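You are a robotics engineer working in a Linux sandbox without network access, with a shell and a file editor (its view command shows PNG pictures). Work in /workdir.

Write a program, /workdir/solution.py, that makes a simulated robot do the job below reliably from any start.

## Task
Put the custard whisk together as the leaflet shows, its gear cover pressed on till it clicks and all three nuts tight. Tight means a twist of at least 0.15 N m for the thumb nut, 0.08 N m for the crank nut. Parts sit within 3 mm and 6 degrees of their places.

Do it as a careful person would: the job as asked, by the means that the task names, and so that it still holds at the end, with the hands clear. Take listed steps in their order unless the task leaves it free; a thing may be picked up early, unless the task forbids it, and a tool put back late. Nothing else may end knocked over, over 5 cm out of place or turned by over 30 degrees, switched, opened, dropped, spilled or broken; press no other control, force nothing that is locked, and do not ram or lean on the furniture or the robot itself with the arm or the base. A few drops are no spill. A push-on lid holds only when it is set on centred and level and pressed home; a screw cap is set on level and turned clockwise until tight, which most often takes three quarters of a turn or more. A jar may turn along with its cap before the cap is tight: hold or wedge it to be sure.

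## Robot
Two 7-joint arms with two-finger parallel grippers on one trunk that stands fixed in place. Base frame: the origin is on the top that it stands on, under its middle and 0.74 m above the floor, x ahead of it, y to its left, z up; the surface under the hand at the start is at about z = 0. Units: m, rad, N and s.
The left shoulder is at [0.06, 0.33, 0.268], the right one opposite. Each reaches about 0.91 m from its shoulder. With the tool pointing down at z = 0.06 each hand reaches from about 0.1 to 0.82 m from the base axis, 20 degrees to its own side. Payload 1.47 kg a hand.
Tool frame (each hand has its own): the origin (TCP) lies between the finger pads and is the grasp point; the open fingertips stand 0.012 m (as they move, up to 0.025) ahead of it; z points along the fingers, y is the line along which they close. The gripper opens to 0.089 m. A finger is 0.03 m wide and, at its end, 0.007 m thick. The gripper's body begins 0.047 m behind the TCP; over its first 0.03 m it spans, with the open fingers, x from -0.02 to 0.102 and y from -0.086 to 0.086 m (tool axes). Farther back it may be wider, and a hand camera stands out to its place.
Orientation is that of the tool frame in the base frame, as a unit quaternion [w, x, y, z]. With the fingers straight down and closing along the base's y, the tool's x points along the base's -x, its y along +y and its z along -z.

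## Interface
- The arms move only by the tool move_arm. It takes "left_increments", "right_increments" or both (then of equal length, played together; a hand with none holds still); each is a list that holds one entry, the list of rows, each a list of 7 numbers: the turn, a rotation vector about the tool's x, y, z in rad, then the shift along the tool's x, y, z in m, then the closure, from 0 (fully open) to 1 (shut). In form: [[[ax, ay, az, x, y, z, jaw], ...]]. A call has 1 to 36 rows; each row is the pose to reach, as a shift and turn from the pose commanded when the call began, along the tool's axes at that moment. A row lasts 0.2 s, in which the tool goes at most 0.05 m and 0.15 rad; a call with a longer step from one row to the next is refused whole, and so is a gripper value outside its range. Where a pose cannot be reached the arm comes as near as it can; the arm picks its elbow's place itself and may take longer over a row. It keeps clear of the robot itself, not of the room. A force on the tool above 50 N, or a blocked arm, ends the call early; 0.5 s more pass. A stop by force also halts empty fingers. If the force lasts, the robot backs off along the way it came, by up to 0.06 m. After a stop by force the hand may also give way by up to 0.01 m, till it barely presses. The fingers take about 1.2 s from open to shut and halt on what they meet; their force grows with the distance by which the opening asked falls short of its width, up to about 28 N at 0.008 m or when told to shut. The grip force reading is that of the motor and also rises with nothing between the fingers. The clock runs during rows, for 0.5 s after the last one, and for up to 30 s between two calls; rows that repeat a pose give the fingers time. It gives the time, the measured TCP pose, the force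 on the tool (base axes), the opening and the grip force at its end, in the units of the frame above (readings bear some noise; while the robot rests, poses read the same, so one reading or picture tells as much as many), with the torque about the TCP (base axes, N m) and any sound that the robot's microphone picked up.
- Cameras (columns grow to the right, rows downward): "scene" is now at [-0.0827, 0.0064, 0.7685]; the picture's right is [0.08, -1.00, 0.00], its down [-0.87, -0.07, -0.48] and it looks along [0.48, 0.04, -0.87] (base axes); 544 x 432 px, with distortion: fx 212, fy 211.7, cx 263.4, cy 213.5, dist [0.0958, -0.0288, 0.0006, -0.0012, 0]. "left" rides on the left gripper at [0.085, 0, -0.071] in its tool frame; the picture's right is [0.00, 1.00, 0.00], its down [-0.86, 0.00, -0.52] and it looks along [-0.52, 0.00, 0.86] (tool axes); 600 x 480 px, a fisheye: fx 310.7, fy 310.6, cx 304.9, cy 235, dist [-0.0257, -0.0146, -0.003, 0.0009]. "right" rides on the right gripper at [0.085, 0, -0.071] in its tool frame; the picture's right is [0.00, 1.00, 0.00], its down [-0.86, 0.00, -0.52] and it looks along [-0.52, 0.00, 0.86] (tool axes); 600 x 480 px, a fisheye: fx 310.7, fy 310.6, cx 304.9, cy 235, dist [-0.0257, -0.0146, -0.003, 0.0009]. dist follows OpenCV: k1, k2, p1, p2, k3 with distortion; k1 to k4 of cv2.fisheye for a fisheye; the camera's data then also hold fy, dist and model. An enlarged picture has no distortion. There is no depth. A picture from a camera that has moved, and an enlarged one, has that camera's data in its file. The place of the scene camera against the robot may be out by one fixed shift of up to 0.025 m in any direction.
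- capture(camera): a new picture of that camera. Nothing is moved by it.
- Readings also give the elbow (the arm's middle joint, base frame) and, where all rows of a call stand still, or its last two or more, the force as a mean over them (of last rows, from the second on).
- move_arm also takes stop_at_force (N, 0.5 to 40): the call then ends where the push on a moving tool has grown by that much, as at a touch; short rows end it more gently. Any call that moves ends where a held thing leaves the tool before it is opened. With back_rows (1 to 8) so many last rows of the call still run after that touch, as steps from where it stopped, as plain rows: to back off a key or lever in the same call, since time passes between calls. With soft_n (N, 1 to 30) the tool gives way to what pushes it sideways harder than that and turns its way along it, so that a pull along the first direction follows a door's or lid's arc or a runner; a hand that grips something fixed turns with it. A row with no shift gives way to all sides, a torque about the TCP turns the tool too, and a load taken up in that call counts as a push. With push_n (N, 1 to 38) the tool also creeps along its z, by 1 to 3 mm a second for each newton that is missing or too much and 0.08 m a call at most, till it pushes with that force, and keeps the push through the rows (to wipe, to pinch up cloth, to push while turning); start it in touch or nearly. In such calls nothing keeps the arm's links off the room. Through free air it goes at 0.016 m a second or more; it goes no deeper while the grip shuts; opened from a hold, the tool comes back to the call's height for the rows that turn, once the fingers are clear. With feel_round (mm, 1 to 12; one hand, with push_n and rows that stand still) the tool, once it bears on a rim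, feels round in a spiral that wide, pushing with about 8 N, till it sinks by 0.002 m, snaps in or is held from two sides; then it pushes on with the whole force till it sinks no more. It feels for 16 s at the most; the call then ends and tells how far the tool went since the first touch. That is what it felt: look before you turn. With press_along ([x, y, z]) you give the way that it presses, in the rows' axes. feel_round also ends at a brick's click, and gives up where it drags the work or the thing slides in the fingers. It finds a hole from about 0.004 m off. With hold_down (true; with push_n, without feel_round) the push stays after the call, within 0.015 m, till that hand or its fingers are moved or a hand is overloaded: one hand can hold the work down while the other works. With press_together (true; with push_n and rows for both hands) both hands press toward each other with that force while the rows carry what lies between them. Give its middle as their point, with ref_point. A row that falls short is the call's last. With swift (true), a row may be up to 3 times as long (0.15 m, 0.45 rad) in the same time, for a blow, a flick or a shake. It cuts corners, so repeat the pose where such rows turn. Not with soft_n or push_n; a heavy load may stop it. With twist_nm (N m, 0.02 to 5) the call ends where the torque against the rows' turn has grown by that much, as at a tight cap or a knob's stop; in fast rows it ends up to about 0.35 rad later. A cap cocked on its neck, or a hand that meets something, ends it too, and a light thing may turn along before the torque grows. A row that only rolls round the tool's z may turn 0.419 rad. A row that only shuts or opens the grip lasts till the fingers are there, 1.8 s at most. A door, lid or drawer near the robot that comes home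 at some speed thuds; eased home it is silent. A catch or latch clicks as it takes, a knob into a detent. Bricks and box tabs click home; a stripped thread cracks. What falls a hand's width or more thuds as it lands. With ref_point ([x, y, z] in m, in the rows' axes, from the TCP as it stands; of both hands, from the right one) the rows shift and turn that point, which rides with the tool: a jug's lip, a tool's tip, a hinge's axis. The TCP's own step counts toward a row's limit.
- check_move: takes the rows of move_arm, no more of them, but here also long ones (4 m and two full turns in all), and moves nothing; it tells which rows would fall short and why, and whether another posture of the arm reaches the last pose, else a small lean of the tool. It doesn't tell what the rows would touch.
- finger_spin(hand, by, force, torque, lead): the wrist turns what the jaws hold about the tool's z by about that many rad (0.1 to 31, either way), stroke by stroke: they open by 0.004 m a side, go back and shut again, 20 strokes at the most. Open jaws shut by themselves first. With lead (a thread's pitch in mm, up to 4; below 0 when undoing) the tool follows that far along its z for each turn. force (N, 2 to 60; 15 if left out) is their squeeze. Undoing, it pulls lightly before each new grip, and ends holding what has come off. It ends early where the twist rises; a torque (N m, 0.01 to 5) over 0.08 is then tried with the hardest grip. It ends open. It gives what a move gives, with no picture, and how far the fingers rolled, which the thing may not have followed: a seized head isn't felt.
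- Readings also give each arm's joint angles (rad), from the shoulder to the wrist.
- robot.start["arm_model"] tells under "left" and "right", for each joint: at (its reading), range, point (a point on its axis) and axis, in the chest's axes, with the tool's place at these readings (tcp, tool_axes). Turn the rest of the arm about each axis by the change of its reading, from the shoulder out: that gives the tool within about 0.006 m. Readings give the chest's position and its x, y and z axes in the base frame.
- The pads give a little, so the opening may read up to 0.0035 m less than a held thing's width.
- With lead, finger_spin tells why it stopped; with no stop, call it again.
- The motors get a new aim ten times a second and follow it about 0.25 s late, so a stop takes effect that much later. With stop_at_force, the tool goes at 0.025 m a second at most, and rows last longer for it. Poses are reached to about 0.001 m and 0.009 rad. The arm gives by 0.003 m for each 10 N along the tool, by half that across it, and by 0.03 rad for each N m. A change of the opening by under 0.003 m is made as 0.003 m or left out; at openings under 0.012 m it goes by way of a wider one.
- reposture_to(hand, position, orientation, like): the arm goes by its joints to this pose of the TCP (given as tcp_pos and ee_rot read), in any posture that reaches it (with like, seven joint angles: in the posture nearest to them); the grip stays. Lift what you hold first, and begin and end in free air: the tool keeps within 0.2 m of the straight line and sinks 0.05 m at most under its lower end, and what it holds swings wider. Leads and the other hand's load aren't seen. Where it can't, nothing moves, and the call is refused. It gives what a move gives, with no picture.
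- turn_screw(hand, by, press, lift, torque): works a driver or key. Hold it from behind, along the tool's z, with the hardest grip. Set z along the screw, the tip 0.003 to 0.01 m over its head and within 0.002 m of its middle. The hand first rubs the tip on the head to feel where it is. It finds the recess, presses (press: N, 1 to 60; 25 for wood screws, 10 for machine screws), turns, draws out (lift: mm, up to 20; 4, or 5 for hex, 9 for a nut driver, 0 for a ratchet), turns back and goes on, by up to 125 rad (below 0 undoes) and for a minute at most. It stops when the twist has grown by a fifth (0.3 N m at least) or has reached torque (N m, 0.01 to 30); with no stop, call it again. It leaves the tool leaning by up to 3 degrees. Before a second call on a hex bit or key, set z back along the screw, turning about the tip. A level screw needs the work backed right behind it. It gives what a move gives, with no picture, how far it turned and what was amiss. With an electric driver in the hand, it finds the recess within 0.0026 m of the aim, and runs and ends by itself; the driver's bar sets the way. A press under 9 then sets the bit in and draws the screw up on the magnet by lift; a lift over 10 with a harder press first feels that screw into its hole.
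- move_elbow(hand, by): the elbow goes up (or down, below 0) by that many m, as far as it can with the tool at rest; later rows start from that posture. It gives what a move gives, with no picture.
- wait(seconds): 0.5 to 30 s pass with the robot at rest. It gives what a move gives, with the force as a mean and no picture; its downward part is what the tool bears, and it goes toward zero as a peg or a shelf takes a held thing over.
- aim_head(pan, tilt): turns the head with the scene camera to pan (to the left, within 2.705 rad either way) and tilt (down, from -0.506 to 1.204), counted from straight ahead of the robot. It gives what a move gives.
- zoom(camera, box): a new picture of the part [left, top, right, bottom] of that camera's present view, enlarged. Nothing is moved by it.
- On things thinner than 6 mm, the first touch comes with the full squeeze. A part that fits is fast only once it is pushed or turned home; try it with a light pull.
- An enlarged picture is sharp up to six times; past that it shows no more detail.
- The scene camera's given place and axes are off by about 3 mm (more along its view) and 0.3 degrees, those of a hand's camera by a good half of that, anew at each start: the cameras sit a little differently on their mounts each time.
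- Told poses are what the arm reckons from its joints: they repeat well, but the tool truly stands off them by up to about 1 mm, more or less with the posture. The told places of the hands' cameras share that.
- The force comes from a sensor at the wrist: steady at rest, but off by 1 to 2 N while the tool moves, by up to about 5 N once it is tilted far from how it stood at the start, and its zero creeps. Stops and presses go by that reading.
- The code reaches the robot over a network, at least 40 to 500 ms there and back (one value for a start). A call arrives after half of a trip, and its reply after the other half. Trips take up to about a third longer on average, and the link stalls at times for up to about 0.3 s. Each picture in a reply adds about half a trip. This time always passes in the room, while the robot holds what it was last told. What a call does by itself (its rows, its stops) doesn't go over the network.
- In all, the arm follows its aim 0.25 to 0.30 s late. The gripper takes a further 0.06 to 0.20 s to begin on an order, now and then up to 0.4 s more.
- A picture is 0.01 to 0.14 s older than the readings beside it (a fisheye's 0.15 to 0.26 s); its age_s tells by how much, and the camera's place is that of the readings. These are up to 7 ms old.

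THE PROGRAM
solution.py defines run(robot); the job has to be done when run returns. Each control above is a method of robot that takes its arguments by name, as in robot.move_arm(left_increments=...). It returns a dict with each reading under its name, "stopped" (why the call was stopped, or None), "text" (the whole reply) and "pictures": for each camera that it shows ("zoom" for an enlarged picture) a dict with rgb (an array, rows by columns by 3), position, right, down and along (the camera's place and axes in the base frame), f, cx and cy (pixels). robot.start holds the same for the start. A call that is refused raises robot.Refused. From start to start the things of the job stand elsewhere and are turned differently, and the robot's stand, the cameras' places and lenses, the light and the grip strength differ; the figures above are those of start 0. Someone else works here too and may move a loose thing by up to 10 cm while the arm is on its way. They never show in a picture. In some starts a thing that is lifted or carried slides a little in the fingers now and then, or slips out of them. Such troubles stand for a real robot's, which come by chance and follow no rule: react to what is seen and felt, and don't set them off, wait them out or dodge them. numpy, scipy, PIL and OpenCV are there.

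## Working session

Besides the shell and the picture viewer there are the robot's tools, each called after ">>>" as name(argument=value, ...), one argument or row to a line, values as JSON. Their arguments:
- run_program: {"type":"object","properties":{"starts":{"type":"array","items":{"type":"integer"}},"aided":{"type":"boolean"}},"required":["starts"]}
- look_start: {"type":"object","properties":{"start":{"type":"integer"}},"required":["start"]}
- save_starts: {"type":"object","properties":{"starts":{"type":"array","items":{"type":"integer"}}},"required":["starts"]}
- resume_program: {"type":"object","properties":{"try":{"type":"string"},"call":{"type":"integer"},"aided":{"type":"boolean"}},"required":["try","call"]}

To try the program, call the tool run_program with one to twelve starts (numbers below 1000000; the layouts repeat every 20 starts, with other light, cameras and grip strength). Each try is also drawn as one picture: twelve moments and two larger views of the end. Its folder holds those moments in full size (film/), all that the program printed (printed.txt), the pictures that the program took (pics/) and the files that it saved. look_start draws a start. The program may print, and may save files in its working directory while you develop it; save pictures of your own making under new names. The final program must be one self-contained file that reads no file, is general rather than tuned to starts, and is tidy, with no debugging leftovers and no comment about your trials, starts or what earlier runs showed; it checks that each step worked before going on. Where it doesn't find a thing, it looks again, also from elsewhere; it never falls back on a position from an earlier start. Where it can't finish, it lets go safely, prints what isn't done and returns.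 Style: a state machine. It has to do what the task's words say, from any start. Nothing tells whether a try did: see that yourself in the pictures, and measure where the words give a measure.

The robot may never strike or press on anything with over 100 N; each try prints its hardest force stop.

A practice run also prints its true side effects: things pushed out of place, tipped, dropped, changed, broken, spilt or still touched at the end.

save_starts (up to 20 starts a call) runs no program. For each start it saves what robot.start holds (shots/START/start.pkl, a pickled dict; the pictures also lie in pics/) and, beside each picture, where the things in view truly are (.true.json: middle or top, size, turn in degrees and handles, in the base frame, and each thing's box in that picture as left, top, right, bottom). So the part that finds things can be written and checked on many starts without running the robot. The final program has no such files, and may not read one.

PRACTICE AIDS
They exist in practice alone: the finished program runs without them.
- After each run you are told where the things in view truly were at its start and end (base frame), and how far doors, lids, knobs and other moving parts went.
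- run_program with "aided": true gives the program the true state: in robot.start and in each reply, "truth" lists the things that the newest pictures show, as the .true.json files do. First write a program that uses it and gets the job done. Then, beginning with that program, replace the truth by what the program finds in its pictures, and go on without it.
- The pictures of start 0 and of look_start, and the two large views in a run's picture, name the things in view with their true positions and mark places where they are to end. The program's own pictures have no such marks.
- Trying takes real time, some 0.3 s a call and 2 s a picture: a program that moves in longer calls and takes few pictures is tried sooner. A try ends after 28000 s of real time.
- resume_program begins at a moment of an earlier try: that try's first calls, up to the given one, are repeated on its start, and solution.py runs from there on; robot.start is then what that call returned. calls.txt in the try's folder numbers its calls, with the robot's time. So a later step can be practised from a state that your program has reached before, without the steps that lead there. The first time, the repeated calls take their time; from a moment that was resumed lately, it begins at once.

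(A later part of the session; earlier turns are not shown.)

```bash
cd /workdir && sed -n 1,340p dev/p6_job.py
```

```text
# ---------------------------------------------------------------------------------------------
# The leaflet's steps, and the state machine that goes through them
# ---------------------------------------------------------------------------------------------

@dataclass(eq=False)
class Step:
    """A part's seat in the jar's frame and the way to it (mm).

    entry: the height over the seat at which the part meets its peg or socket. gap: the room above that which
    lets the camera see both. period: the turn (degrees) after which it fits again. catch: the height at which
    it rests before it is screwed or pressed home. slack: how far off that height it may seem to be. twist: the
    least that counts as tight (N m). fast: it has been felt to be tight, or heard to click."""
    kind: str
    x: float
    z: float
    entry: float
    gap: float
    period: int
    catch: float = 0.0
    slack: float = 5.0
    twist: float = 0.0
    fast: bool = False
    done: bool = False
    setbacks: float = 0

    def seats(self, base=None):
        base = shift([self.x * MM, 0, self.z * MM]) if base is None else base
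        return [base @ spin(yaw * DEG) for yaw in range(0, 360, self.period)]

    @property
    def hover(self):
        return (self.entry + self.gap) * MM


def leaflet_steps():
    return [*(Step("beater", side * SOCKET_X, SOCKET_FLOOR, 18, 6, 15, slack=10) for side in (-1, 1)),
            Step("bridge", 0, LUG_TOP, 31, 6, 180),
            *(Step("thumb nut", side * STUD_X, 91.5, 13.5, 13, 15, catch=7, slack=3.2, twist=0.15) for side in (-1, 1)),
            *(Step("small gear", side * SOCKET_X, 95.5, 17, 22, 90) for side in (-1, 1)),
            Step("large gear", 0, 95.5, 48.3, 29, 60),
            Step("cover", 0, 91.5, 52.3, 6, 180, catch=3),
            Step("crank", 0, 118.5, 25.3, 14, 180),
            Step("crank nut", 0, 130.5, 13.3, 13, 15, catch=7, slack=3.2, twist=0.08)]


STATIONS = {"left": (0.25, 0.43, 0.60), "right": (-0.12, -0.30, -0.48)}
JAR_LOOSE = ((4 * MM, 4 * MM, MM), (0.15 * DEG, 0.15 * DEG, 2 * DEG))
MOST_SETBACKS = 12
REPLANNED = {"approach": "plan", "align": "carry", "search": "survey", "seek_jar": "recover", "screw": "check"}
CLOSING = {"give_up": "finish", "finish": "report", "report": None}


def station(arm, y, again=0):
    """A pose to look over the table from; each further search looks from elsewhere."""
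    x, z, lean = ((0.33, 0.30, -15), (0.40, 0.24, -22), (0.29, 0.26, -5))[again % 3]
    return tool_pose([x, y, z], 90 * DEG if arm.side == "left" else -90 * DEG, lean * DEG)


class Job:
    """Each state is a method that returns the next state's name, or raises Trouble; the closing ones run in order."""

    def __init__(self, robot):
        self.robot = robot
        self.arms = [Arm(robot, side) for side in ("left", "right")]
        self.table = Table(self.arms)
        self.steps = leaflet_steps()
        self.step, self.arm = self.steps[0], self.arms[0]
        self.thing = self.grasp = self.seat = self.view = None
        self.fitting = self.jar_known = False
        self.surveys = self.searches = self.misses = self.rise = self.clarity = 0

    def run(self):
        state = "survey"
        while state:
            state = self.advance(state)

    def advance(self, state):
        try:
            following = getattr(self, state)()
        except OutOfReach as trouble:
            self.set_back(trouble, 0.5)
            following = REPLANNED.get(state, state)
        except Exception as trouble:
            if not isinstance(trouble, Trouble): import traceback; say("CRASH", traceback.format_exc()[-1500:])  # DEV
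            self.set_back(trouble)
            following = "recover"
        if state in CLOSING:
            return CLOSING[state]
        return following if self.step.done or self.step.setbacks <= MOST_SETBACKS else "give_up"

    def set_back(self, why, weight=1.0):
        print(f"{self.step.kind}: {why}")
        self.step.setbacks += weight

    # ----- moving about -----

    def use(self, arm):
        """Makes this the working arm, with the other one out of its way."""
        for other in self.arms:
            if other is not arm:
                self.park(other)
        self.arm = arm

    def park(self, arm):
        pose = station(arm, STATIONS[arm.side][-1])
        if gap_between(arm.pose, pose)[0] > 20 * MM:
            travel(self.table, arm, pose)

    def viewpoints(self, thing, distance):
        """Cost, arm and tool's pose for each place from which to look at a thing; places used before cost more."""
        things, hiders = self.table.things, self.table.hiders(thing)
        for arm, yaw, pitch in itertools.product(self.arms, np.arange(12) * 30 * DEG, np.radians([10, -20, 35])):
            tool = backed(tool_pose(thing.middle, yaw, pitch), distance)
            if norm((tool[:3, 3] - arm.kinematics.shoulder)[:2]) < 0.68 and clearance(things, tool, WIDEST) > 20 * MM:
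                view = View(arm.lens["rgb"], tool @ arm.mount, 200, (300, 240), hiders)
                cost = 5 * (1 - share_seen(thing.shape, thing.pose, view)) + abs(pitch - 10 * DEG)
                cost += 0.25 * gap_between(arm.pose, tool)[1] + 2 * norm(thing.middle - arm.kinematics.shoulder)
                cost += sum(max(0.0, 2 - 15 * norm(view.eye - eye)) for eye in thing.looks)
                yield cost + strain(things, arm, tool), arm, tool

    def go_to_see(self, thing, distance):
        """Takes a hand to where its camera sees a thing well: from this far, or farther if it is hemmed in."""
        options = [(cost + 30 * farther, arm, tool)
                   for farther in (0, 0.035, 0.08) for cost, arm, tool in self.viewpoints(thing, distance + farther)]
        cost, arm, tool = min(options, key=lambda option: option[0], default=(np.inf, None, None))
        if cost == np.inf:
            raise Trouble("there is no place to look from")
        self.use(arm)
        arm.asked = WIDEST
        travel(self.table, arm, tool)
        thing.looks.append((arm.pose @ arm.mount)[:3, 3])

    def close_up(self, thing, border=14 * MM):
        self.go_to_see(thing, 0.085 + 0.5 * thing.shape.radius)
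        return self.arm.picture_of(thing.corners, border)

    def let_go(self):
        arm = self.arm
        arm.load = None
        arm.set_opening(min(self.grasp.width + RELEASE, WIDEST))
        clear = backed(arm.pose, 10 * MM)
        arm.follow(glide(arm.aim, clear, 4 * MM) + glide(clear, backed(clear, RETREAT - 10 * MM), 15 * MM))

    # ----- finding things -----

    def overview(self, arm, y):
        arm.asked = WIDEST
        travel(self.table, arm, station(arm, y, self.surveys))
        if arm.mount is arm.told_mount:
            arm.calibrate()
        return stitched(arm.picture([75, 30, 320, 275]), arm.picture([290, 30, 535, 275]))

    def survey(self):
        """Looks over the whole table."""
        views = []
        for arm in self.arms:
            if views or self.surveys:
                self.use(arm)
            own = [self.overview(arm, y) for y in STATIONS[arm.side]]
            arm.white = table_colour(own)
            for view in own:
                view.white = arm.white
            views += own
        self.surveys += 1
        self.table.find_fixtures(views)
        self.jar_known = True
        for kind in KINDS:
            self.table.find(kind, views)
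        return "choose"

    def choose(self):
        """Takes up the leaflet's next step."""
        steps = [step for step in self.steps if not step.done]
        if not steps:
            return "finish"
        if steps[0] is not self.step:
            self.step, self.searches = steps[0], 0
            for arm in self.arms:
                arm.refused.clear()
        self.misses = 0
        if self.surveys < 3 and any(map(self.table.missing, KINDS)):
            return "survey"
        for self.thing in self.table.loose(*KINDS):
            if self.thing.score < 0.3 and self.thing.kind != "large gear" and not self.thing.looks and self.surveys < 4:
                return "verify"
        loose = self.table.loose(self.step.kind)
        if not loose:
            self.set_back("it was not found")
            return "survey"
        self.thing = min(loose, key=lambda thing: len(thing.looks) + tilt_of(thing.pose) / 2 - thing.score)
        return "look"

    def confirm(self):
        """Sees from close by whether the part is there and how it lies; in doubt, from other sides too."""
        thing, sure = self.thing, KINDS[self.thing.kind].sure
        for again in range(3):
            self.view = self.close_up(thing)
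            fit = self.table.examine(thing, self.view)
            note("look " + thing.kind, fit, [self.view])  # DEV
            if fit.score < 0.6 * sure:
                break
            moved = norm(apply(fit.pose, thing.shape.middle) - thing.middle)
            if thing.kind == "cover":
                fit.pose = right_way_up(fit.pose, self.view)
            agrees = again and moved < 3 * MM and angle_between(fit.pose[:3, 2], thing.pose[:3, 2]) < 8 * DEG
            thing.pose = phased(thing.kind, self.table.levelled(thing.kind, fit.pose), self.view)
            self.table.allow_for(thing)
            if agrees or fit.score > sure and moved < 15 * MM:
                return True
        return False

    def verify(self):
        """Makes sure of a doubtful find at once, lest the true part stand in the hands' way unknown."""
        return "choose" if self.confirm() else "search"

    def look(self):
        return "plan" if self.confirm() else "search"

    def search(self):
        """The part is not where it was: looks round that place, before the whole table is gone over again."""
        thing, table = self.thing, self.table
        self.set_back(f"the {thing.kind} is not where it was", 0.5)
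        table.forget(thing)
        self.searches += 1
        place = thing.middle * [1, 1, 0]
        if norm(place[:2] - table.jar.pose[:2, 3]) < 0.14:
            self.go_to_see(table.jar, 0.17)
            table.find_on_whisk(thing.kind, self.arm.picture_of(table.jar.corners, 20 * MM))
            if not table.missing(thing.kind):
                self.thing = table.things[-1]
                return "look"
        if self.searches % 2 == 0:
            return "survey"
        self.go_to_see(Thing("board", shift(place), looks=thing.looks), 0.2)
        view = self.arm.picture_of(place + circle(0.11 + thing.shape.radius, 0, 8))
        table.find(thing.kind, [view], 0.2, place)
        return "survey" if table.missing(thing.kind) else "choose"

    def seek_jar(self):
        """The jar is not where it was: looks for it from higher up."""
        arm = self.arm
        self.set_back("the jar is not where it was")
        arm.feel(raised(arm.pose, 60 * MM), 15, 10 * MM)
        travel(self.table, arm, placed(arm.pose, [*arm.place[:2], max(arm.place[2], 0.3)]))
        self.table.find_jar([arm.picture_of(apply(self.table.jar.pose, circle(0.2, 0.08, 8)))])
        self.jar_known = True
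        return "carry" if arm.load else "check"

    # ----- taking a part -----

    def headroom(self):
        """The height over its seat at which the part is clear of the whole whisk."""
        top = max(thing.corners[:, 2].max() for thing in (self.table.jar, *self.table.fitted))
        return max(self.step.hover + 15 * MM, top + 8 * MM - self.step.z * MM)

    def mountings(self, arm, grip, width, seats):
        """Cost, seat and the least height (m) to which the hand can take it, for each way to mount the held part."""
        others, options = self.table.but(self.thing), []
        for seat in seats:
            tool = self.table.jar.pose @ seat @ inverse(grip)
            low = next((low for low in np.arange(0, 1 if self.step.kind == "cover" else 8, 2) * MM
                        if clearance(others, raised(tool, low), width + RELEASE) > 0.3 * MM), None)
            room = 0 if low is None else clearance(others, raised(tool, low + 8 * MM), width + RELEASE)
            if room > 2 * MM:
                cost = max(strain(others, arm, pose) for pose in (tool, backed(tool, RETREAT), raised(tool, self.headroom())))
                options.append((cost + (low + 5 * MM) / room + low / MM + angle_between(tool[:3, 2], -EZ), seat, low))
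        return [option for option in options if option[0] < np.inf]

    def picks(self):
        """Whether each is for mounting, with the best pick for each purpose in turn, where there is one.

        A part that cannot be mounted as it lies is laid down better, gently or else roughly; at worst, or where
        the arms keep failing to get at it, it is merely moved."""
        def mounting(arm, grasp):
            return min((cost for cost, _, _ in self.mountings(arm, grasp.grip, grasp.width, self.step.seats())), default=np.inf)

        def laying(all_tilts, rough):
            return lambda arm, grasp: plan_put_down(table, arm, thing, grasp.grip, grasp.width + RELEASE,
                                                    [(tilts, rough) for tilts in all_tilts], spots[arm])[0]

        table, thing = self.table, self.thing
        spots = {arm: free_spots(table, thing, arm) for arm in self.arms}
        purposes = [(aims(thing, True), mounting)] if thing.kind == self.step.kind else []
        purposes += [(aims(thing, False), laying(better_tilts(thing), rough)) for rough in (False, True)]
        baulked = sum(norm(pose[:3, 3] - thing.middle) < 0.12 for arm in self.arms for pose in arm.refused) > 3
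        purposes.insert(0 if baulked else 3, ([*aims(thing, False), *bulk_aims(thing)], laying([AS_IT_IS], True)))
        for candidates, sequel in purposes:
            best = best_pick(table, self.arms, thing, candidates, sequel)
            if best:
                yield sequel is mounting, *best

    def plan(self):
        """Chooses how to take the part; if there is no way, a neighbour is to be moved first."""
        thing, wanted = self.thing, self.thing.kind == self.step.kind
        for self.fitting, arm, self.grasp in self.picks():
            self.use(arm)
            say("plan", arm.side, "fitting", self.fitting, "cost %.2f open %.0f" % (self.grasp.cost, self.grasp.opening / MM), "bulk" * int(self.grasp.pinch.play != 4.5), "pitch %.0f" % (np.arctan2(-self.grasp.grip[0, 2], -self.grasp.grip[2, 2]) / DEG), pz(self.thing.pose @ self.grasp.pose))  # DEV
            return "approach"
        for arm in self.arms:
            arm.refused.clear()
        neighbours = [other for other in self.table.loose(*KINDS) if other is not thing
                      and norm(other.middle - thing.middle) < other.shape.radius + thing.shape.radius + 50 * MM]
        if not wanted or not neighbours or len(thing.looks) < 2:
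            raise Trouble(f"the {thing.kind} cannot be taken as it lies")
        self.thing = min(neighbours, key=lambda other: len(other.looks) * 20 * MM + other.shape.distance(apply(inverse(other.pose), thing.corners)))
        self.set_back(f"the {self.thing.kind} is in the way")
        return "look"

    def approach(self):
        """Measures the part once more from just in front of it, and makes the grasp suit that."""
        arm, thing, table = self.arm, self.thing, self.table
        planned = thing.pose @ self.grasp.pose
        arm.asked = self.grasp.opening
        travel(table, arm, backed(planned, STANDOFF), (planned, raised(planned, 45 * MM)))
        view = arm.picture_of(thing.corners)
        fit = table.measure(thing.kind, thing.pose, [view], 3 * MM, thing)
        if fit.score > 0.1:
            fit = table.measure(thing.kind, fit.pose, [view, self.view], 1.2 * MM, thing)
        note("pick " + thing.kind, fit, [view])  # DEV
        moved = norm(apply(fit.pose, thing.shape.middle) - thing.middle)
        if fit.score < 0.6 * KINDS[thing.kind].sure or moved > 6 * MM:
            self.set_back(f"the {thing.kind} does not lie as it did", 0.5)
            return "look"
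        before, thing.pose = thing.pose, table.levelled(thing.kind, fit.pose)
        grasp = refitted(table, thing, self.grasp, before)
        if grasp: say("   moved %.1f mm %.1f deg" % tuple(np.divide(gap_between(planned, thing.pose @ grasp.pose), (MM, DEG))))  # DEV
        if grasp is None or np.divide(gap_between(planned, thing.pose @ grasp.pose), (8 * MM, 12 * DEG)).max() > 1:
            self.set_back("the grasp does not suit it after all", 0.5)
            return "plan"
        self.grasp = grasp
        return "take"

    def take(self):
        """Goes down round the part, shuts the fingers and lifts it. A grasp that is baulked is not tried again."""
        arm, thing, grasp = self.arm, self.thing, self.grasp
        goal = thing.pose @ grasp.pose
        arm.asked = grasp.opening
        arm.settle(backed(goal, 22 * MM), 1.2 * MM)
        arm.feel(goal, 6, 3 * MM)
        if gap_between(arm.pose, goal)[0] < 4 * MM:
```

```bash
cd /workdir && sed -n 341,680p dev/p6_job.py
```

```text
            arm.set_opening(0.0)
        if arm.opening > grasp.width + 2 * MM:
            arm.refused.append(goal)
            raise Trouble("something is in the fingers' way")
        if arm.opening < grasp.width - grasp.pinch.play * MM:
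            raise Trouble("the fingers did not close on it")
        arm.load, arm.grip, arm.sounds, self.seat = thing, grasp.grip, "", None
        clear = raised(arm.aim, 20 * MM)
        arm.follow(glide(arm.aim, clear, 5 * MM) + glide(clear, raised(clear, 25 * MM), 15 * MM))
        self.check_hold()
        return "carry" if self.fitting else "put_down"

    def holds(self):
        return self.arm.load is not None and self.arm.opening > 3 * MM

    def check_hold(self):
        if not self.holds():
            raise Trouble("it slipped out of the fingers")

    def measure_grip(self, view, least=0.15):
        """Finds the held part anew, for it may slide or swing between the pads; tells how well it was seen."""
        arm, thing = self.arm, self.thing
        view = view.behind([(self.table.jar.shape, self.table.jar.pose)])
        fit = held_fit(thing.kind, arm.pose, self.grasp.grip if thing.kind == "beater" else arm.grip, self.grasp.width, view)
        note("held " + thing.kind, fit, [view], thing.shape)  # DEV
        say("   grip change", 0, (inverse(arm.pose) @ fit.pose - self.grasp.grip)[:3, 3] / MM, rotvec_of(inverse(arm.pose) @ fit.pose @ inverse(self.grasp.grip)) / DEG)  # DEV
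        if fit.score > least:
            arm.grip = inverse(arm.pose) @ phased(thing.kind, fit.pose, view)
        thing.pose = arm.pose @ arm.grip
        return fit.score

    def put_down(self):
        """Leaves the part at a free spot, from where it can be taken better."""
        arm, thing = self.arm, self.thing
        manners = list(itertools.product([*better_tilts(thing), AS_IT_IS], (False, True)))
        for hover in (40 * MM, 20 * MM):
            self.check_hold()
            _, place = plan_put_down(self.table, arm, thing, arm.grip, self.grasp.width + RELEASE, manners,
                                     free_spots(self.table, thing, arm))
            if place is None:
                raise Trouble("there is no place to put it down")
            travel(self.table, arm, raised(place, hover), (place, backed(place, RETREAT)))
            if hover > 30 * MM:
                self.measure_grip(arm.picture_of(apply(arm.pose @ arm.grip, thing.shape.corners)), 0.2)
        arm.feel(raised(place, -2 * MM), 5, MM)
        thing.pose, thing.looks, thing.score = arm.pose @ arm.grip, [], 2.0
        self.step.setbacks += 0.5
        self.let_go()
        return "choose" if self.jar_known else "survey"

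    # ----- mounting it -----

    def goal(self):
        """The tool's pose at which the held part is in its seat."""
        return self.table.jar.pose @ self.seat @ inverse(self.arm.grip)

    def height(self):
        """How far the held part is over its seat."""
        return self.arm.pose[2, 3] - self.goal()[2, 3]

    def choose_seat(self, seats):
        options = self.mountings(self.arm, self.arm.grip, self.grasp.width, seats)
        if not options:
            raise Trouble("it cannot be mounted as it is held")
        _, self.seat, low = min(options, key=lambda option: option[0] + (
            0 if self.seat is None else gap_between(self.seat, option[1])[1]))
        self.rise = max(low, self.step.catch * MM)

    def measure_whisk(self, view):
        """Finds the jar anew by all that is mounted on it, if need be in a wider picture; tells if it is there."""
        table, shape = self.table, self.table.whisk()
        hiders = [(thing.shape, thing.pose) for thing in table.things
                  if thing is self.thing or thing.kind in ("small gear", "large gear", "crank")]

        def best(view, moves):
            fits = []
            for x, y, yaw in moves:
                pose = table.jar.pose @ shift([x * MM, y * MM, 0]) @ spin(yaw * DEG)
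                for reach in (4 * MM, 1.2 * MM):
                    fit = fit_edges(shape, pose, [view], reach, JAR_LOOSE, most=2500, least=0.15)
                    pose = fit.pose
                fits.append(fit)
                if fit.score > 0.42:
                    break
            fit = max(fits, key=lambda fit: fit.score + 0.03 * (fit is fits[0]))
            note("whisk", fit, [view], shape)  # DEV
            return fit

        fit = best(view.behind(hiders), [(0, 0, 0)])
        if fit.score < 0.38:
            view = self.arm.picture_of(apply(table.jar.pose, shape.corners))
            fit = best(view.behind(hiders), itertools.product((0, 7, -7), (0, 7, -7), (0, 4, -4)))
        self.jar_known = fit.score > 0.24
        if self.jar_known:
            table.move_jar(fit.pose)
        return self.jar_known

    def measure_peg(self, view):
        """Turns the seat to suit the square or hexagon that the part goes onto."""
        step, table = self.step, self.table
        kind, period = {"small gear": ("beater", 90), "crank": ("large gear", 60)}[step.kind]
        peg = min(table.all(kind), key=lambda thing: norm((thing.pose - table.jar.pose @ self.seat)[:2, 3]))
        fit = keyed(kind, peg.pose, view.behind([(self.thing.shape, self.thing.pose)]), np.arange(-period / 2, period / 2, 7.5), 0.5 * MM)
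        note("peg " + kind, fit, [view], KEYS[kind])  # DEV
        found = inverse(table.jar.pose) @ fit.pose if fit.score > 0.3 else peg.seat
        base = shift([*((found + peg.seat)[:2, 3] / 2), step.z * MM]) @ spin(wrap(yaw_of(found), period * DEG))
        self.choose_seat(step.seats(base))

    def picture_over_seat(self, reach):
        """A picture of the held part and of what lies within this reach of its seat."""
        arm = self.arm
        self.check_hold()
        peg = apply(self.table.jar.pose @ self.seat, circle(reach, 0.5 * self.step.entry * MM, 4))
        held = apply(arm.pose @ arm.grip, self.thing.shape.corners)
        return arm.picture_of(np.vstack([held[(held - arm.place) @ arm.pose[:3, 0] > -45 * MM], peg]))

    def carry(self):
        """Brings the part high over its seat, and makes sure of the grip and the jar before going lower."""
        self.seat = None
        self.choose_seat(self.step.seats())
        goal = self.goal()
        travel(self.table, self.arm, raised(goal, self.headroom()), (goal, backed(goal, RETREAT)))
        view = self.picture_over_seat(0.06)
        self.clarity = self.measure_grip(view)
        if self.clarity < 0.15:
            raise Trouble("it is not to be made out in the fingers")
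        return "align" if self.measure_whisk(view) else "seek_jar"

    def align(self):
        """Holds the part just over its seat, by a picture that shows both."""
        arm, step = self.arm, self.step
        for _ in range(3):
            self.choose_seat(step.seats(self.seat))
            travel(self.table, arm, raised(self.goal(), step.hover))
            view = self.picture_over_seat(0.03)
            self.measure_grip(view, 0.7 * self.clarity)
            if not self.measure_whisk(view):
                return "seek_jar"
            if step.kind in ("small gear", "crank"):
                self.measure_peg(view)
            distance, angle = gap_between(arm.pose, raised(self.goal(), step.hover))
            say("   off by %.2f mm %.2f deg" % (distance / MM, angle / DEG), (raised(self.goal(), step.hover) - arm.pose)[:3, 3] / MM)  # DEV
            if distance < 3 * MM and angle < 5 * DEG:
                return "insert"
        raise Trouble("it does not stay in line with its seat")

    def lower(self):
        """Lowers the part till it bears, and pushes it over a chamfer; tells if it is as far down as it should go."""
        for force in (7,) if self.step.kind == "bridge" else (7, 13):
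            touched = self.arm.feel(raised(self.goal(), self.rise - 8 * MM), force)["stopped"]
            self.check_hold()
            if not touched or self.is_down():
                return bool(touched)
        return False

    def is_down(self):
        say("   height %.1f" % (self.height() / MM), "lateral", (self.arm.pose - self.goal())[:2, 3] / MM)  # DEV
        return abs(self.height() - self.rise) < self.step.slack * MM

    def insert(self):
        step = self.step
        with suppress(Trouble):  # an early touch is for lower to judge
            self.arm.settle(raised(self.goal(), (step.entry + 3) * MM), 0.7 * MM)
        if self.lower() or self.height() > self.rise and self.coax():
            return "screw" if step.twist else "press" if step.catch else "square_up"
        return "withdraw"

    def withdraw(self):
        """Lifts a part that does not go home, to line it up anew; every third time, to take it anew."""
        self.misses += 1
        self.set_back("it does not go into its seat", 0.5)
        self.arm.feel(raised(self.arm.pose, self.step.hover - self.height()), 15, 4 * MM)
        return "carry" if self.misses % 3 else "put_down"

    def coax(self):
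        """Tries a keyed part a little turned to either side, and feels round for the hole, till it goes down."""
        arm, seat = self.arm, self.seat
        TAG[0] = "stuck"; arm.picture_of(apply(arm.pose @ arm.grip, self.thing.shape.corners), 15 * MM)  # DEV
        if self.step.kind in ("small gear", "large gear", "crank") and self.height() < 14 * MM:
            for angle in (6, -6, 12, -12):
                lifted, height = raised(arm.pose, 2 * MM), self.height() + 2 * MM
                self.seat = seat @ spin(angle * DEG)
                arm.follow([lifted, *glide(lifted, raised(self.goal(), height), 0.01), raised(self.goal(), height)])
                if self.lower():
                    return True
            return False
        arm.play([arm.aim] * 3, push_n=10, feel_round=2.5, press_along=[*map(float, -arm.pose[2, :3])])
        if not self.measure_whisk(self.picture_over_seat(0.06)):
            return False
        return self.is_down() or self.step.period == 60 and self.height() < 14 * MM and self.coax()

    def square_up(self):
        """Turns a gear or the crank on its axle to stand as in the leaflet, so that the next gear meshes."""
        arm, step = self.arm, self.step
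        if step.kind in ("small gear", "large gear", "crank"):
            before = self.seat
            self.choose_seat(step.seats(placed(np.eye(4), before[:3, 3])))
            turned = wrap(yaw_of(self.seat) - yaw_of(before))
            if abs(turned) > 2 * DEG:
                axis = self.table.jar.pose @ before
                start = raised(arm.pose, 0.5 * MM)
                arm.follow([axis @ spin(angle) @ inverse(axis) @ start for angle in np.linspace(0, turned, int(abs(turned) / 0.1) + 2)])
            for peg in self.table.fitted:
                if peg.kind in ("beater", "large gear") and norm((peg.seat - before)[:2, 3]) < 5 * MM:
                    peg.seat = peg.seat @ spin(turned)
        return "release"

    def press(self):
        """Presses the cover home, till its click is heard."""
        arm = self.arm
        for force in (28, 36):
            arm.feel(raised(arm.pose, -25 * MM), force, 0.8 * MM)
            say("   height %.1f" % (self.height() / MM), arm.sounds)  # DEV
            self.step.fast = "snap" in arm.sounds or "click" in arm.sounds
            if self.step.fast:
                return "release"
        return "withdraw"

    def screw(self):
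        """Runs a nut down its thread, from a grip that is in line with the stud, till it is tight."""
        arm, step, width = self.arm, self.step, self.grasp.width
        arm.load = None
        arm.set_opening(width + RELEASE)
        arm.grip = inverse(tool_pose(EZ * (PINCHES[step.kind][0].line[0, 2] + tip_reach(width))))
        self.seat = placed(spin(yaw_of(inverse(self.table.jar.pose) @ arm.pose @ arm.grip)), self.seat[:3, 3])
        self.thing.seat = self.seat
        if self.height() > 30 * MM:
            travel(self.table, arm, raised(self.goal(), 30 * MM))
        arm.settle(raised(self.goal(), self.rise), 0.6 * MM)
        twist, stopped = step.twist * max(1.7 - 0.2 * self.misses, 1.15), ""
        while not stopped and self.height() > -2 * MM:
            turns = (self.height() + 3 * MM) / MM
            if SPIN_BY < 10: arm.spin(1.0, lead=1.0); step.fast = True; return "release"  # DEV
            stopped = arm.spin(min(31, 2 * np.pi * turns), lead=1.0, torque=twist)
            say("   height %.1f" % (self.height() / MM), stopped)  # DEV
        step.fast = "twist" in stopped and self.height() < 4 * MM
        if stopped and not step.fast:
            arm.spin(-2 * np.pi, lead=-1.0)
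        return "release"

    def release(self):
        self.thing.seat = self.seat
        self.let_go()
        return "check"

    def seat_fit(self, view):
        """The part's fit in its seat, or somewhat over it."""
        thing, table = self.thing, self.table
        view = view.behind(table.hiders(thing, *table.all("cover", "beater"), table.jar))
        fits = [fit_edges(thing.shape, raised(thing.pose, height * MM), [view], 2 * MM, ((MM, MM, 3 * MM), 2 * DEG), least=0.1)
                for height in np.arange(0, self.step.entry + 1, 4)]
        fit = max(fits, key=lambda fit: fit.score + 0.06 * (fit is fits[0]))
        note("seated " + thing.kind, fit, [view], thing.shape)  # DEV
        return fit

    def check(self):
        """Makes sure by a picture that the part sits in its seat; in doubt, by one more from another side."""
        thing, step = self.thing, self.step
        self.table.move_jar(self.table.jar.pose)
        thing.looks = [(self.arm.pose @ self.arm.mount)[:3, 3]]
        for again in (False, True):
            at_hand = not again and norm(self.arm.place - thing.middle) < 0.15
            view = self.arm.picture_of(thing.corners, 25 * MM) if at_hand else self.close_up(thing, 25 * MM)
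            if not self.measure_whisk(view):
                return "seek_jar"
            fit = self.seat_fit(view)
            if fit.score > 0.33 or step.fast:
                break
        off = inverse(thing.pose) @ fit.pose
        say("   sits", pz(off))  # DEV
        in_line = fit.score > 0.2 and norm(off[:2, 3]) < 4 * MM and tilt_of(off) < 6 * DEG
        step.done = step.fast if step.catch else in_line and abs(off[2, 3]) < 5 * MM
        if step.done:
            return "choose"
        self.set_back("it is not home")
        if step.twist and in_line:
            self.rise = float(np.clip(off[2, 3] - MM, 0, step.catch * MM))
            self.misses += self.rise < 3 * MM
            return "screw"
        thing.pose, thing.seat = fit.pose, None
        return "choose"

    # ----- when something goes wrong, and the end -----

    def recover(self):
        """Gets the hand clear, and goes on from what is sure."""
        arm, thing = self.arm, self.thing
        arm.read(self.robot.wait(seconds=1))
        if self.holds():
            arm.feel(raised(arm.pose, 40 * MM), 20, 8 * MM)
            return "put_down"
        dropped, arm.load = arm.load, None
        if dropped and self.seat is not None and norm((arm.pose - self.goal())[:2, 3]) < 10 * MM:
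            return "release"
        if dropped:
            thing.pose = shift(apply(arm.pose @ arm.grip, thing.shape.middle) * [1, 1, 0])
        elif arm.asked == 0:
            arm.set_opening(max(self.grasp.opening, arm.opening + RELEASE))
        if arm.place[2] < 0.2:
            arm.feel(backed(arm.pose, 40 * MM), 20, 8 * MM)
        if dropped:
            return "search"
        if not self.jar_known:
            return "survey"
        return "check" if thing and thing.seat is not None and thing.kind == self.step.kind and not self.step.done else "choose"

    def give_up(self):
        """Leaves what a hand still holds at a free spot or, failing that, on whatever is under it."""
        arm = self.arm
        with suppress(Trouble):
            if self.holds():
                arm.feel(raised(arm.pose, 40 * MM), 20, 8 * MM)
                self.put_down()
        if self.holds():
            for _ in range(4):
                if arm.feel(raised(arm.pose, -80 * MM), 6, 4 * MM)["stopped"]:
                    break
        if arm.asked == 0:
            self.let_go()

    def finish(self):
        """Takes both hands clear."""
        for arm in self.arms:
            self.park(arm)

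    def report(self):
        missing = [step.kind for step in self.steps if not step.done]
        print("Not done: " + ", ".join(missing) if missing else "The whisk is together.")


def run(robot):
    Job(robot).run()
SPIN_BY = 31  # DEV
```

```bash
cd /workdir && cat dev/lib.py && ls dev tools && ls runs | tail -20 && cat /tmp/t4.py && nproc
```

```text
import pickle,sys,inspect,time,json,glob,os
for _f in sorted(glob.glob('/workdir/dev/p[0-9]*.py')): exec(compile(open(_f).read(),_f,'exec'))
def pz(P): return '%s t%.1f y%.1f'%(np.round(P[:3,3]*1000,1),tilt_of(P)/DEG,yaw_of(P)/DEG)
def load(run,n):
    d=pickle.load(open(f'/workdir/runs/{run}/views/{n:03d}.pkl','rb'))
    v=View(cv2.imdecode(d['png'],1),d['camera'],d['focal'],d['centre'],[(hand_shape(round(d['opening']*1000)),d['tool'])]); v.tool=d['tool']; v.side=d['side']; v.tag=d['tag']; v.opening=d['opening']; v.number=n; v.box=d.get('box',[0,0]); v.truth=d.get('truth')
    return v
def truth(s):
    T={}
    for c in ('scene','left','right'):
        for t in json.load(open(f'/workdir/shots/{s%20}/pics/000_{c}.true.json'))['things']: T[(t['name'],tuple(t['centre']))]=t
    return [t for t in T.values() if t['centre'][2]<0.5]
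np.set_printoptions(precision=2,suppress=True,linewidth=170)
def mkview(p,fix=np.eye(4)):
    C=np.eye(4); C[:3,:3]=Rotation.from_matrix(np.c_[p['right'],p['down'],p['along']]).as_matrix(); C[:3,3]=p['position']
    return View(p['rgb'],C@fix,p['f'],[p['cx'],p['cy']])
def draw(shape,pose,view,slip=(0,0),sc=1.0,crop=True,col=(0,255,0),im=None):
    idx,w,_=visible_edges(shape,pose,view,900); px,d=view.project(apply(pose,shape.points[idx]))
    if im is None: im=(255*(view.rgb[:,:,::-1]/255.)**0.7).astype(np.uint8).copy()
    if len(idx)==0: return im
    px=px+np.array(slip)*view.focal/d.mean()
    if crop:
        c=(px.min(0)+px.max(0))/2; r=(px.max(0)-px.min(0)).max()*0.56; N=int(400*sc); k=N/2/r
        im=cv2.warpAffine(im,np.array([[k,0,N/2-k*c[0]],[0,k,N/2-k*c[1]]]),(N,N),flags=cv2.INTER_CUBIC); px=(px-c)*k+N/2
    for p in px: cv2.circle(im,(int(p[0]*16),int(p[1]*16)),8,col,-1,cv2.LINE_AA,4)
    return im
def grid(ims,cols):
    H=max(i.shape[0] for i in ims); W=max(i.shape[1] for i in ims)
    M=np.zeros(((len(ims)+cols-1)//cols*H,cols*W,3),np.uint8)
    for k,i in enumerate(ims): M[k//cols*H:k//cols*H+i.shape[0],k%cols*W:k%cols*W+i.shape[1]]=i
    return M
def fitdims(fn,pose,views,free=None,init={},reach=(1.5,1,0.7,0.5,0.3,0.25),play=0.4,sig=1.5,fixpose=None,spacing=0.8):
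    D={k:float(v.default) for k,v in inspect.signature(fn).parameters.items()}; D.update(init); D0=dict(D)
    free=list(D) if free is None else free
    slips=np.zeros((len(views),2)); n=6+2*len(views)+len(free)
    for rc in reach:
      for rep in range(2):
        S=Shape(*fn(**D),spacing=spacing); dP=[]
        for k in free:
            S2=Shape(*fn(**{**D,k:D[k]+0.01}),spacing=50); de=(S2.ends-S.ends)[S.edge]/0.01
            dP.append(de[:,0]*(1-S.share)+de[:,1]*S.share)
        pivot=apply(pose,S.middle); Js=[];os_=[];ws=[]
        for k,v in enumerate(views):
            idx,w,_=visible_edges(S,pose,v,1200); P=apply(pose,S.points[idx]); px,nr,d=edge_normals(v,P,S.tangents[idx]@pose[:3,:3].T); sc=v.focal/d
            win=max(rc*MM*sc.mean(),2.2); o,c=match_edges(v,px+slips[k]*sc.mean(),nr,win)
            push=np.c_[nr,-(nr*(px-v.centre)/v.focal).sum(1)]@v.camera[:3,:3].T
            J=np.zeros((len(idx),n)); J[:,:6]=np.c_[push,np.cross(P-pivot,push)]; J[:,6+2*k:8+2*k]=nr
            for j,dp in enumerate(dP): J[:,6+2*len(views)+j]=((dp[idx]@pose[:3,:3].T)*push).sum(1)
            Js.append(J); os_.append(o/sc); ws.append(np.c_[w*c,np.full(len(w),0.35*win/sc.mean())])
        J=np.vstack(Js); o=np.concatenate(os_); w=np.vstack(ws)
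        pr=np.r_[[1/0.01**2]*3,[1/0.2**2]*3,[1/(play*MM)**2]*(2*len(views)),[1/sig**2]*len(free)]
        state=np.r_[np.zeros(6),slips.ravel(),[D[k]-D0[k] for k in free]]; st=np.zeros(n)
        for _ in range(4):
            W=200*w[:,0]/(w[:,1]**2+(o-J@st)**2); st=np.linalg.solve(np.diag(pr)+J.T@(J*W[:,None]),J.T@(o*W)-pr*state)
        pose=shift(pivot+st[:3])@turn(st[3:6])@shift(-pivot)@pose; slips+=st[6:6+2*len(views)].reshape(-1,2)
        for j,k in enumerate(free): D[k]+=st[6+2*len(views)+j]
    return D,pose,slips,Shape(*fn(**D),spacing=spacing)
def survey_views(run):
    V=[load(run,n) for n in range(len(glob.glob(f'/workdir/runs/{run}/views/*.pkl')))]
    S=[v for v in V if v.tag=='survey' and v.box[1]<100][:12]
    out=[stitched(*S[i:i+2]) for i in range(0,len(S),2)]
    for o,s in zip(out,S[::2]): o.side=s.side; o.tool=s.tool
    for side in ('left','right'):
        w=table_colour([o for o in out if o.side==side])
        for o in out:
            if o.side==side: o.white=w
    return out
def bgr(v): return (255*(v.rgb[:,:,::-1]/255.)**0.8).astype(np.uint8).copy()
def say(*a): print(*a)
TAG=['']; NCALL=[0]; NPIC=[0]
_s=open('/workdir/dev/x_run.py').read(); exec(_s[_s.index('CLS=lambda'):_s.index('def run(robot)')])
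def ck(run,call):
    f=max(f for f in glob.glob(f'/workdir/runs/{run}/ck/*.pkl') if int(f[-8:-4])<=call)
    job,state=restore(f,None); job.use=lambda arm: setattr(job,'arm',arm); return job
def topdown(tb,extra=(),sc=0.8):
    im=np.full((int(800*sc),int(1400*sc),3),255,np.uint8)
    to=lambda P:np.c_[(0.72-P[:,1])*1000*sc,(0.74-P[:,0])*1000*sc].astype(np.int32)
    for t in tb.things:
        if t.kind=='wall': continue
        for l in t.shape.lumps: cv2.polylines(im,[cv2.convexHull(to(apply(t.pose,l)))],True,(120,120,120) if t.kind in('board','leaflet','arm base','mast') else (0,0,0),1)
        cv2.putText(im,t.kind,tuple(to(t.middle[None])[0]),0,0.35,(0,0,200),1)
    for pose,op in extra:
        for l in hand_shape(round(op*1000)).lumps: cv2.polylines(im,[cv2.convexHull(to(apply(pose,l)))],True,(200,0,0),1)
    return im
class FR:
    def __init__(s,st): s.start=st
def surveyed(run):
    f=f'/tmp/surv_{run}.pkl'; s=int(run.split('start')[1]); job=Job(FR(pickle.load(open(f'/workdir/shots/{s%20}/start.pkl','rb'))))
    if os.path.exists(f): job.table.things=[Thing(*t) for t in pickle.load(open(f,'rb'))]
    else:
        V=survey_views(run); job.table.find_fixtures(V)
        for k in KINDS: job.table.find(k,V)
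        pickle.dump([(t.kind,t.pose,t.score) for t in job.table.things],open(f,'wb'))
    job.use=lambda arm: setattr(job,'arm',arm); return job
dev:
exp_arm.py
lib.py
models_fit.py
p0_head.py
p1_shape.py
p1b_parts.py
p2_vision.py
p3_arm.py
p4_table.py
p5_plan.py
p6_job.py
shim.py
x_exp.py
x_run.py
x_survey.py

tools:
build.sh
dev.sh
final.sh
gs.py
lay.py
lg.py
mont.py
rect.py
sf.py
showlog.py
sv.py
svs.py
tdrop.py
tfind.py
tfuzz.py
tlook.py
tplan.py
027_start75
027_start76
027_start78
027_start84
027_start89
027_start92
028_start101
028_start102
028_start103
028_start105
028_start106
028_start108
028_start113
028_start117
029_start120
029_start121
029_start122
029_start123
029_start124
029_start125
exec(open('/workdir/dev/lib.py').read())
say=lambda *a:0
run,call=sys.argv[1],int(sys.argv[2])
job=ck(run,call); tb=job.table; th=job.thing; print(th.kind,pz(th.pose)); th.pose=right_way_up(th.pose,job.view)
for a in job.arms: a.refused=[]
for rnd in range(4):
    t=time.time()
    try: job.plan()
    except Trouble as e: print('FAIL',e); break
    g=job.grasp; P=th.pose@g.pose
    if job.fitting: print('fit'); break
    c,place=plan_put_down(tb,job.arm,th,g.grip,g.width+RELEASE,list(itertools.product([*better_tilts(th),AS_IT_IS],(False,True))),free_spots(tb,th,job.arm)); th.pose=place@g.grip
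    print(job.arm.side,'bulk'*int(g.pinch.play!=4.5),'pick',pz(P),'place',pz(place),'c %.1f'%c,'->',pz(th.pose),'low %.1f'%(th.corners[:,2].min()/MM),'%.0fs'%(time.time()-t))
    if tilt_of(th.pose)<40*DEG: th.pose=placed(spin(yaw_of(th.pose)),[*th.middle[:2],tb.floor(th.middle)])
2
```

```bash
cd /workdir && cat dev/shim.py dev/x_run.py; ls runs/029_start121 runs/029_start121/* | head -120
```

```text
# ===== dev shim (never in the final program) =====
import time, pickle, os
np.set_printoptions(precision=2, suppress=True, linewidth=190)
T0=time.time(); NPIC=[0]; TAG=['']; NCALL=[0]
def say(*a):
    with open('log.txt','a') as f: print('[%4.0f]'%(time.time()-T0),*a,file=f)
def pz(P): return '%s t%.1f y%.1f'%(np.round(P[:3,3]*1000,1),tilt_of(P)/DEG,yaw_of(P)/DEG)
class Spy:
    def __init__(s,robot): s.r=robot; s.start=robot.start; s.Refused=robot.Refused; s.last=robot.start
    def __getattr__(s,name):
        f=getattr(s.r,name)
        def call(**kw):
            t=time.time(); r=f(**kw); NCALL[0]+=1; s.last=r
            side=kw.get('hand') or ('left' if 'left_increments' in kw else 'right' if 'right_increments' in kw else None)
            extra=[l[:260] for l in r['text'].split('\n') if l and not l.startswith(('left_','right_','chest','time_s','head','truth')) and 'allow a turn' not in l]
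            o={k:v for k,v in kw.items() if 'increments' not in k and k!='hand'}
            if name=='zoom': say('#%d'%NCALL[0],'zoom',NPIC[0],kw['camera'],kw['box'],'dt%.1f'%(time.time()-t))
            elif name=='check_move':
                if 'in reach' not in r['text']: say('#%d'%NCALL[0],'check',r['text'][:300])
            elif side:
                n=len(kw[side+'_increments'][0]) if side+'_increments' in kw else name
                say('#%d'%NCALL[0],side[0].upper(),n,o or '','dt%.1f'%(time.time()-t),np.round(np.array(r[side+'_tcp_pos'])*1000,1),'F',np.round(r[side+'_ft_force'],1),'M',np.round(r[side+'_moment'],2),'op%.1f'%(r[side+'_opening']*1000),'q7 %.2f'%r[side+'_joint angles'][6],extra or '')
            else: say('#%d'%NCALL[0],name,o,extra)
            return r
        return call
_picture=Arm.picture
def picture(self,box):
    v=_picture(self,box); v.number=NPIC[0]
    os.makedirs('views',exist_ok=True)
    pickle.dump(dict(png=cv2.imencode('.png',v.rgb,[cv2.IMWRITE_PNG_COMPRESSION,1])[1],camera=v.camera,focal=v.focal,centre=v.centre,tool=self.pose,opening=self.opening,side=self.side,tag=TAG[0],box=box,truth=self.robot.last.get('truth')),open('views/%03d.pkl'%NPIC[0],'wb')); NPIC[0]+=1
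    return v
Arm.picture=picture
RESUME=None; EXP=None; SPIN=31; DROP={}; LATE=False; ONLY=None; TIP=0
STOP=lambda job,state: job.step.setbacks>3
#OPTIONS
def note(name,fit,views=None,shape=None):
    say('  ',name,np.round(fit.scores,2),pz(fit.pose))
    if views:
        shape=shape or SHAPES[name.split(' ',1)[1]]
        for v in views:
            im=(255*(v.rgb[:,:,::-1]/255.)**0.7).astype(np.uint8).copy(); idx,w,_=visible_edges(shape,fit.pose,v,1200)
            for p in v.project(apply(fit.pose,shape.points[idx]))[0]: cv2.circle(im,(int(p[0]*16),int(p[1]*16)),10,(0,255,0),-1,cv2.LINE_AA,4)
            cv2.putText(im,'%d %s %.2f'%(NPIC[0]-1,name,fit.score),(3,16),0,0.6,(0,255,255),2); os.makedirs('fits',exist_ok=True)
            cv2.imwrite('fits/%03d_%s.jpg'%(NPIC[0]-1,name.replace(' ','_')),im)
def checkpoint(job,state):
    r=job.robot; job.robot=None
    for a in job.arms: a.robot=None
    keep=(job.view.maps,job.view.blockers) if job.view else None
    if keep: job.view.maps,job.view.blockers={},[]
    os.makedirs('ck',exist_ok=True)
    d=dict(job.__dict__); pickle.dump((cloud(d),state,NCALL[0],NPIC[0]),open('ck/%04d.pkl'%NCALL[0],'wb'))
    job.robot=r
    if keep: job.view.maps,job.view.blockers=keep
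    for a in job.arms: a.robot=r
CLS=lambda:{c.__name__:c for c in (Arm,Kinematics,Table,Thing,Step,Grasp,View,Pinch)}
def cloud(o,memo=None):
    memo={} if memo is None else memo
    if id(o) in memo: return memo[id(o)]
    if type(o).__name__ in CLS():
        d=memo[id(o)]={'__c':type(o).__name__}; d.update({k:cloud(v,memo) for k,v in o.__dict__.items()}); return d
    if isinstance(o,dict): return {k:cloud(v,memo) for k,v in o.items()}
    if isinstance(o,list): return [cloud(v,memo) for v in o]
    return o
def solid(o,memo):
    if id(o) in memo: return memo[id(o)]
    if isinstance(o,dict) and '__c' in o:
        x=memo[id(o)]=object.__new__(CLS()[o['__c']]); x.__dict__.update({k:solid(v,memo) for k,v in o.items() if k!='__c'}); return x
    if isinstance(o,dict): return {k:solid(v,memo) for k,v in o.items()}
    if isinstance(o,list): return [solid(v,memo) for v in o]
    return o
def restore(path,robot):
    d,state,NCALL[0],NPIC[0]=pickle.load(open(path,'rb')); job=object.__new__(Job); job.__dict__.update(solid(d,{})); job.robot=robot
    for a in job.arms: a.robot=robot; a.hopeless=False
    if job.grasp and not hasattr(job.grasp.pinch,'play') or job.grasp and 'low' in job.grasp.pinch.__dict__:
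        p=job.grasp.pinch; job.grasp.pinch=Pinch(stretch(p.low,p.high,p.x),p.width,p.yaws,p.fits)
    fresh=leaflet_steps()
    for s,f in zip(job.steps,fresh): s.__dict__.update({k:v for k,v in f.__dict__.items() if k not in ('done','setbacks')})
    for s in job.steps:
        if hasattr(s,'part'): s.done=s.part is not None; del s.part; job.jar_known=True; job.rise=job.step.catch*MM
    return job,state
def run(robot):
    import traceback,builtins
    global SPIN_BY,print
    SPIN_BY=SPIN
    cv2.setNumThreads(1)
    robot=Spy(robot)
    def print(*a,**k):
        if 'file' in k: return builtins.print(*a,**k)
        say('!!!',*a); builtins.print(*a)
    job,state=restore(RESUME,robot) if RESUME else (Job(robot),'survey')
    rng=np.random.default_rng(int(abs(robot.start['left_tcp_pos'][0])*1e4+robot.start['pictures']['left']['rgb'].sum())); decided=set(); _follow=Arm.follow
    if ONLY:
        for s in job.steps: s.done=s.kind not in ONLY
    def follow(self,poses,**options):
        if TIP and self.load and TAG[0]=='carry' and len(decided)<TIP:
            TAG[0]='tip'; decided.add(len(decided)); spot=free_spots(job.table,self.load,self)[1]; out=spot-self.kinematics.shoulder; yaw=np.arctan2(out[1],out[0])+np.pi
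            for dy in (0,0.6,-0.6,1.2,-1.2):
                try: travel(job.table,self,tool_pose(spot+EZ*0.14,yaw+dy,rng.uniform(55,66)*DEG)); break
                except OutOfReach: pass
            self.set_opening(self.opening+0.014); self.set_opening(0.0); raise Trouble('practice drop at %s'%np.round(self.place,2))
        late=[k for k,p in enumerate(poses[:-2]) if k and norm((p-job.table.jar.pose)[:2,3])<0.1] if DROP and self.load else []
        if DROP and self.load and TAG[0] in ('carry','put_down') and len(poses)>7 and id(job.step) not in decided and (not LATE or late and TAG[0]=='carry'):
            decided.add(id(job.step))
            if rng.random()<DROP.get(self.load.kind,0):
                k=int(rng.choice(late))-1 if LATE else int(rng.integers(1,len(poses)-4))
                if k>14: _follow(self,poses[:k-8]); poses=poses[k-8:]; k=8
                rows=self.rows(poses[:k+3])
                for r in rows[self.side+'_increments'][0][k:]: r[6]=float(max(0,1-(self.opening+0.014)/WIDEST))
                self.read(self.robot.move_arm(**rows)); self.set_opening(0.0); raise Trouble('practice drop at %s'%np.round(self.place,2))
        return _follow(self,poses,**options)
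    Arm.follow=follow
    try:
        if EXP: EXP(job); state=None
        while state:
            TAG[0]=state; say('==',state,job.step.kind if job.step else '','call',NCALL[0]); checkpoint(job,state)
            if STOP(job,state): print('dev stop'); break
            if DROP and state=='give_up' and job.step.kind not in ('beater','bridge'):
                job.advance(state); print('SKIPPED',job.step.kind); job.step.done=True; state='choose'; continue
            state=job.advance(state)
    except Exception:
        say(traceback.format_exc()[-1200:]); print('crashed in',state)
runs/029_start121/calls.txt
runs/029_start121/film.png
runs/029_start121/log.txt
runs/029_start121/printed.txt
runs/029_start121/solution.py

runs/029_start121:
calls.txt
ck
film
film.png
fits
log.txt
pics
printed.txt
solution.py
views

runs/029_start121/ck:
0000.pkl
0028.pkl
0037.pkl
0040.pkl
0046.pkl
0050.pkl
0054.pkl
0059.pkl
0061.pkl
0089.pkl
0104.pkl
0107.pkl
0113.pkl
0141.pkl
0144.pkl
0147.pkl
0162.pkl
0188.pkl
0191.pkl
0197.pkl
0223.pkl
0235.pkl
0261.pkl
0270.pkl
0274.pkl
0283.pkl
0309.pkl
0321.pkl
0327.pkl
0333.pkl
0361.pkl
0364.pkl
0367.pkl
0376.pkl
0404.pkl
0410.pkl
0412.pkl
0416.pkl
0429.pkl
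0433.pkl
0436.pkl
0462.pkl
0465.pkl
0473.pkl
0499.pkl
0504.pkl
0507.pkl
0533.pkl
0539.pkl
0541.pkl
0545.pkl
0558.pkl
0561.pkl
0564.pkl
0590.pkl

runs/029_start121/film:
00_0s.png
01_24s.png
02_105s.png
03_158s.png
04_198s.png
05_259s.png
06_324s.png
07_412s.png
08_514s.png
09_710s.png
10_882s.png
11_1045s.png

runs/029_start121/fits:
016_look_beater.jpg
017_look_beater.jpg
018_look_beater.jpg
020_look_cover.jpg
021_pick_cover.jpg
034_look_cover.jpg
035_look_cover.jpg
036_look_cover.jpg
038_look_cover.jpg
039_look_cover.jpg
052_look_cover.jpg
054_look_cover.jpg
055_look_cover.jpg
056_look_cover.jpg
069_look_cover.jpg
084_look_cover.jpg
085_look_cover.jpg
086_look_cover.jpg
099_look_cover.jpg
100_look_cover.jpg
101_look_cover.jpg
103_look_cover.jpg
104_look_cover.jpg
105_look_cover.jpg
118_look_cover.jpg
119_look_cover.jpg
120_look_cover.jpg
122_look_cover.jpg
123_look_cover.jpg
136_look_cover.jpg
```

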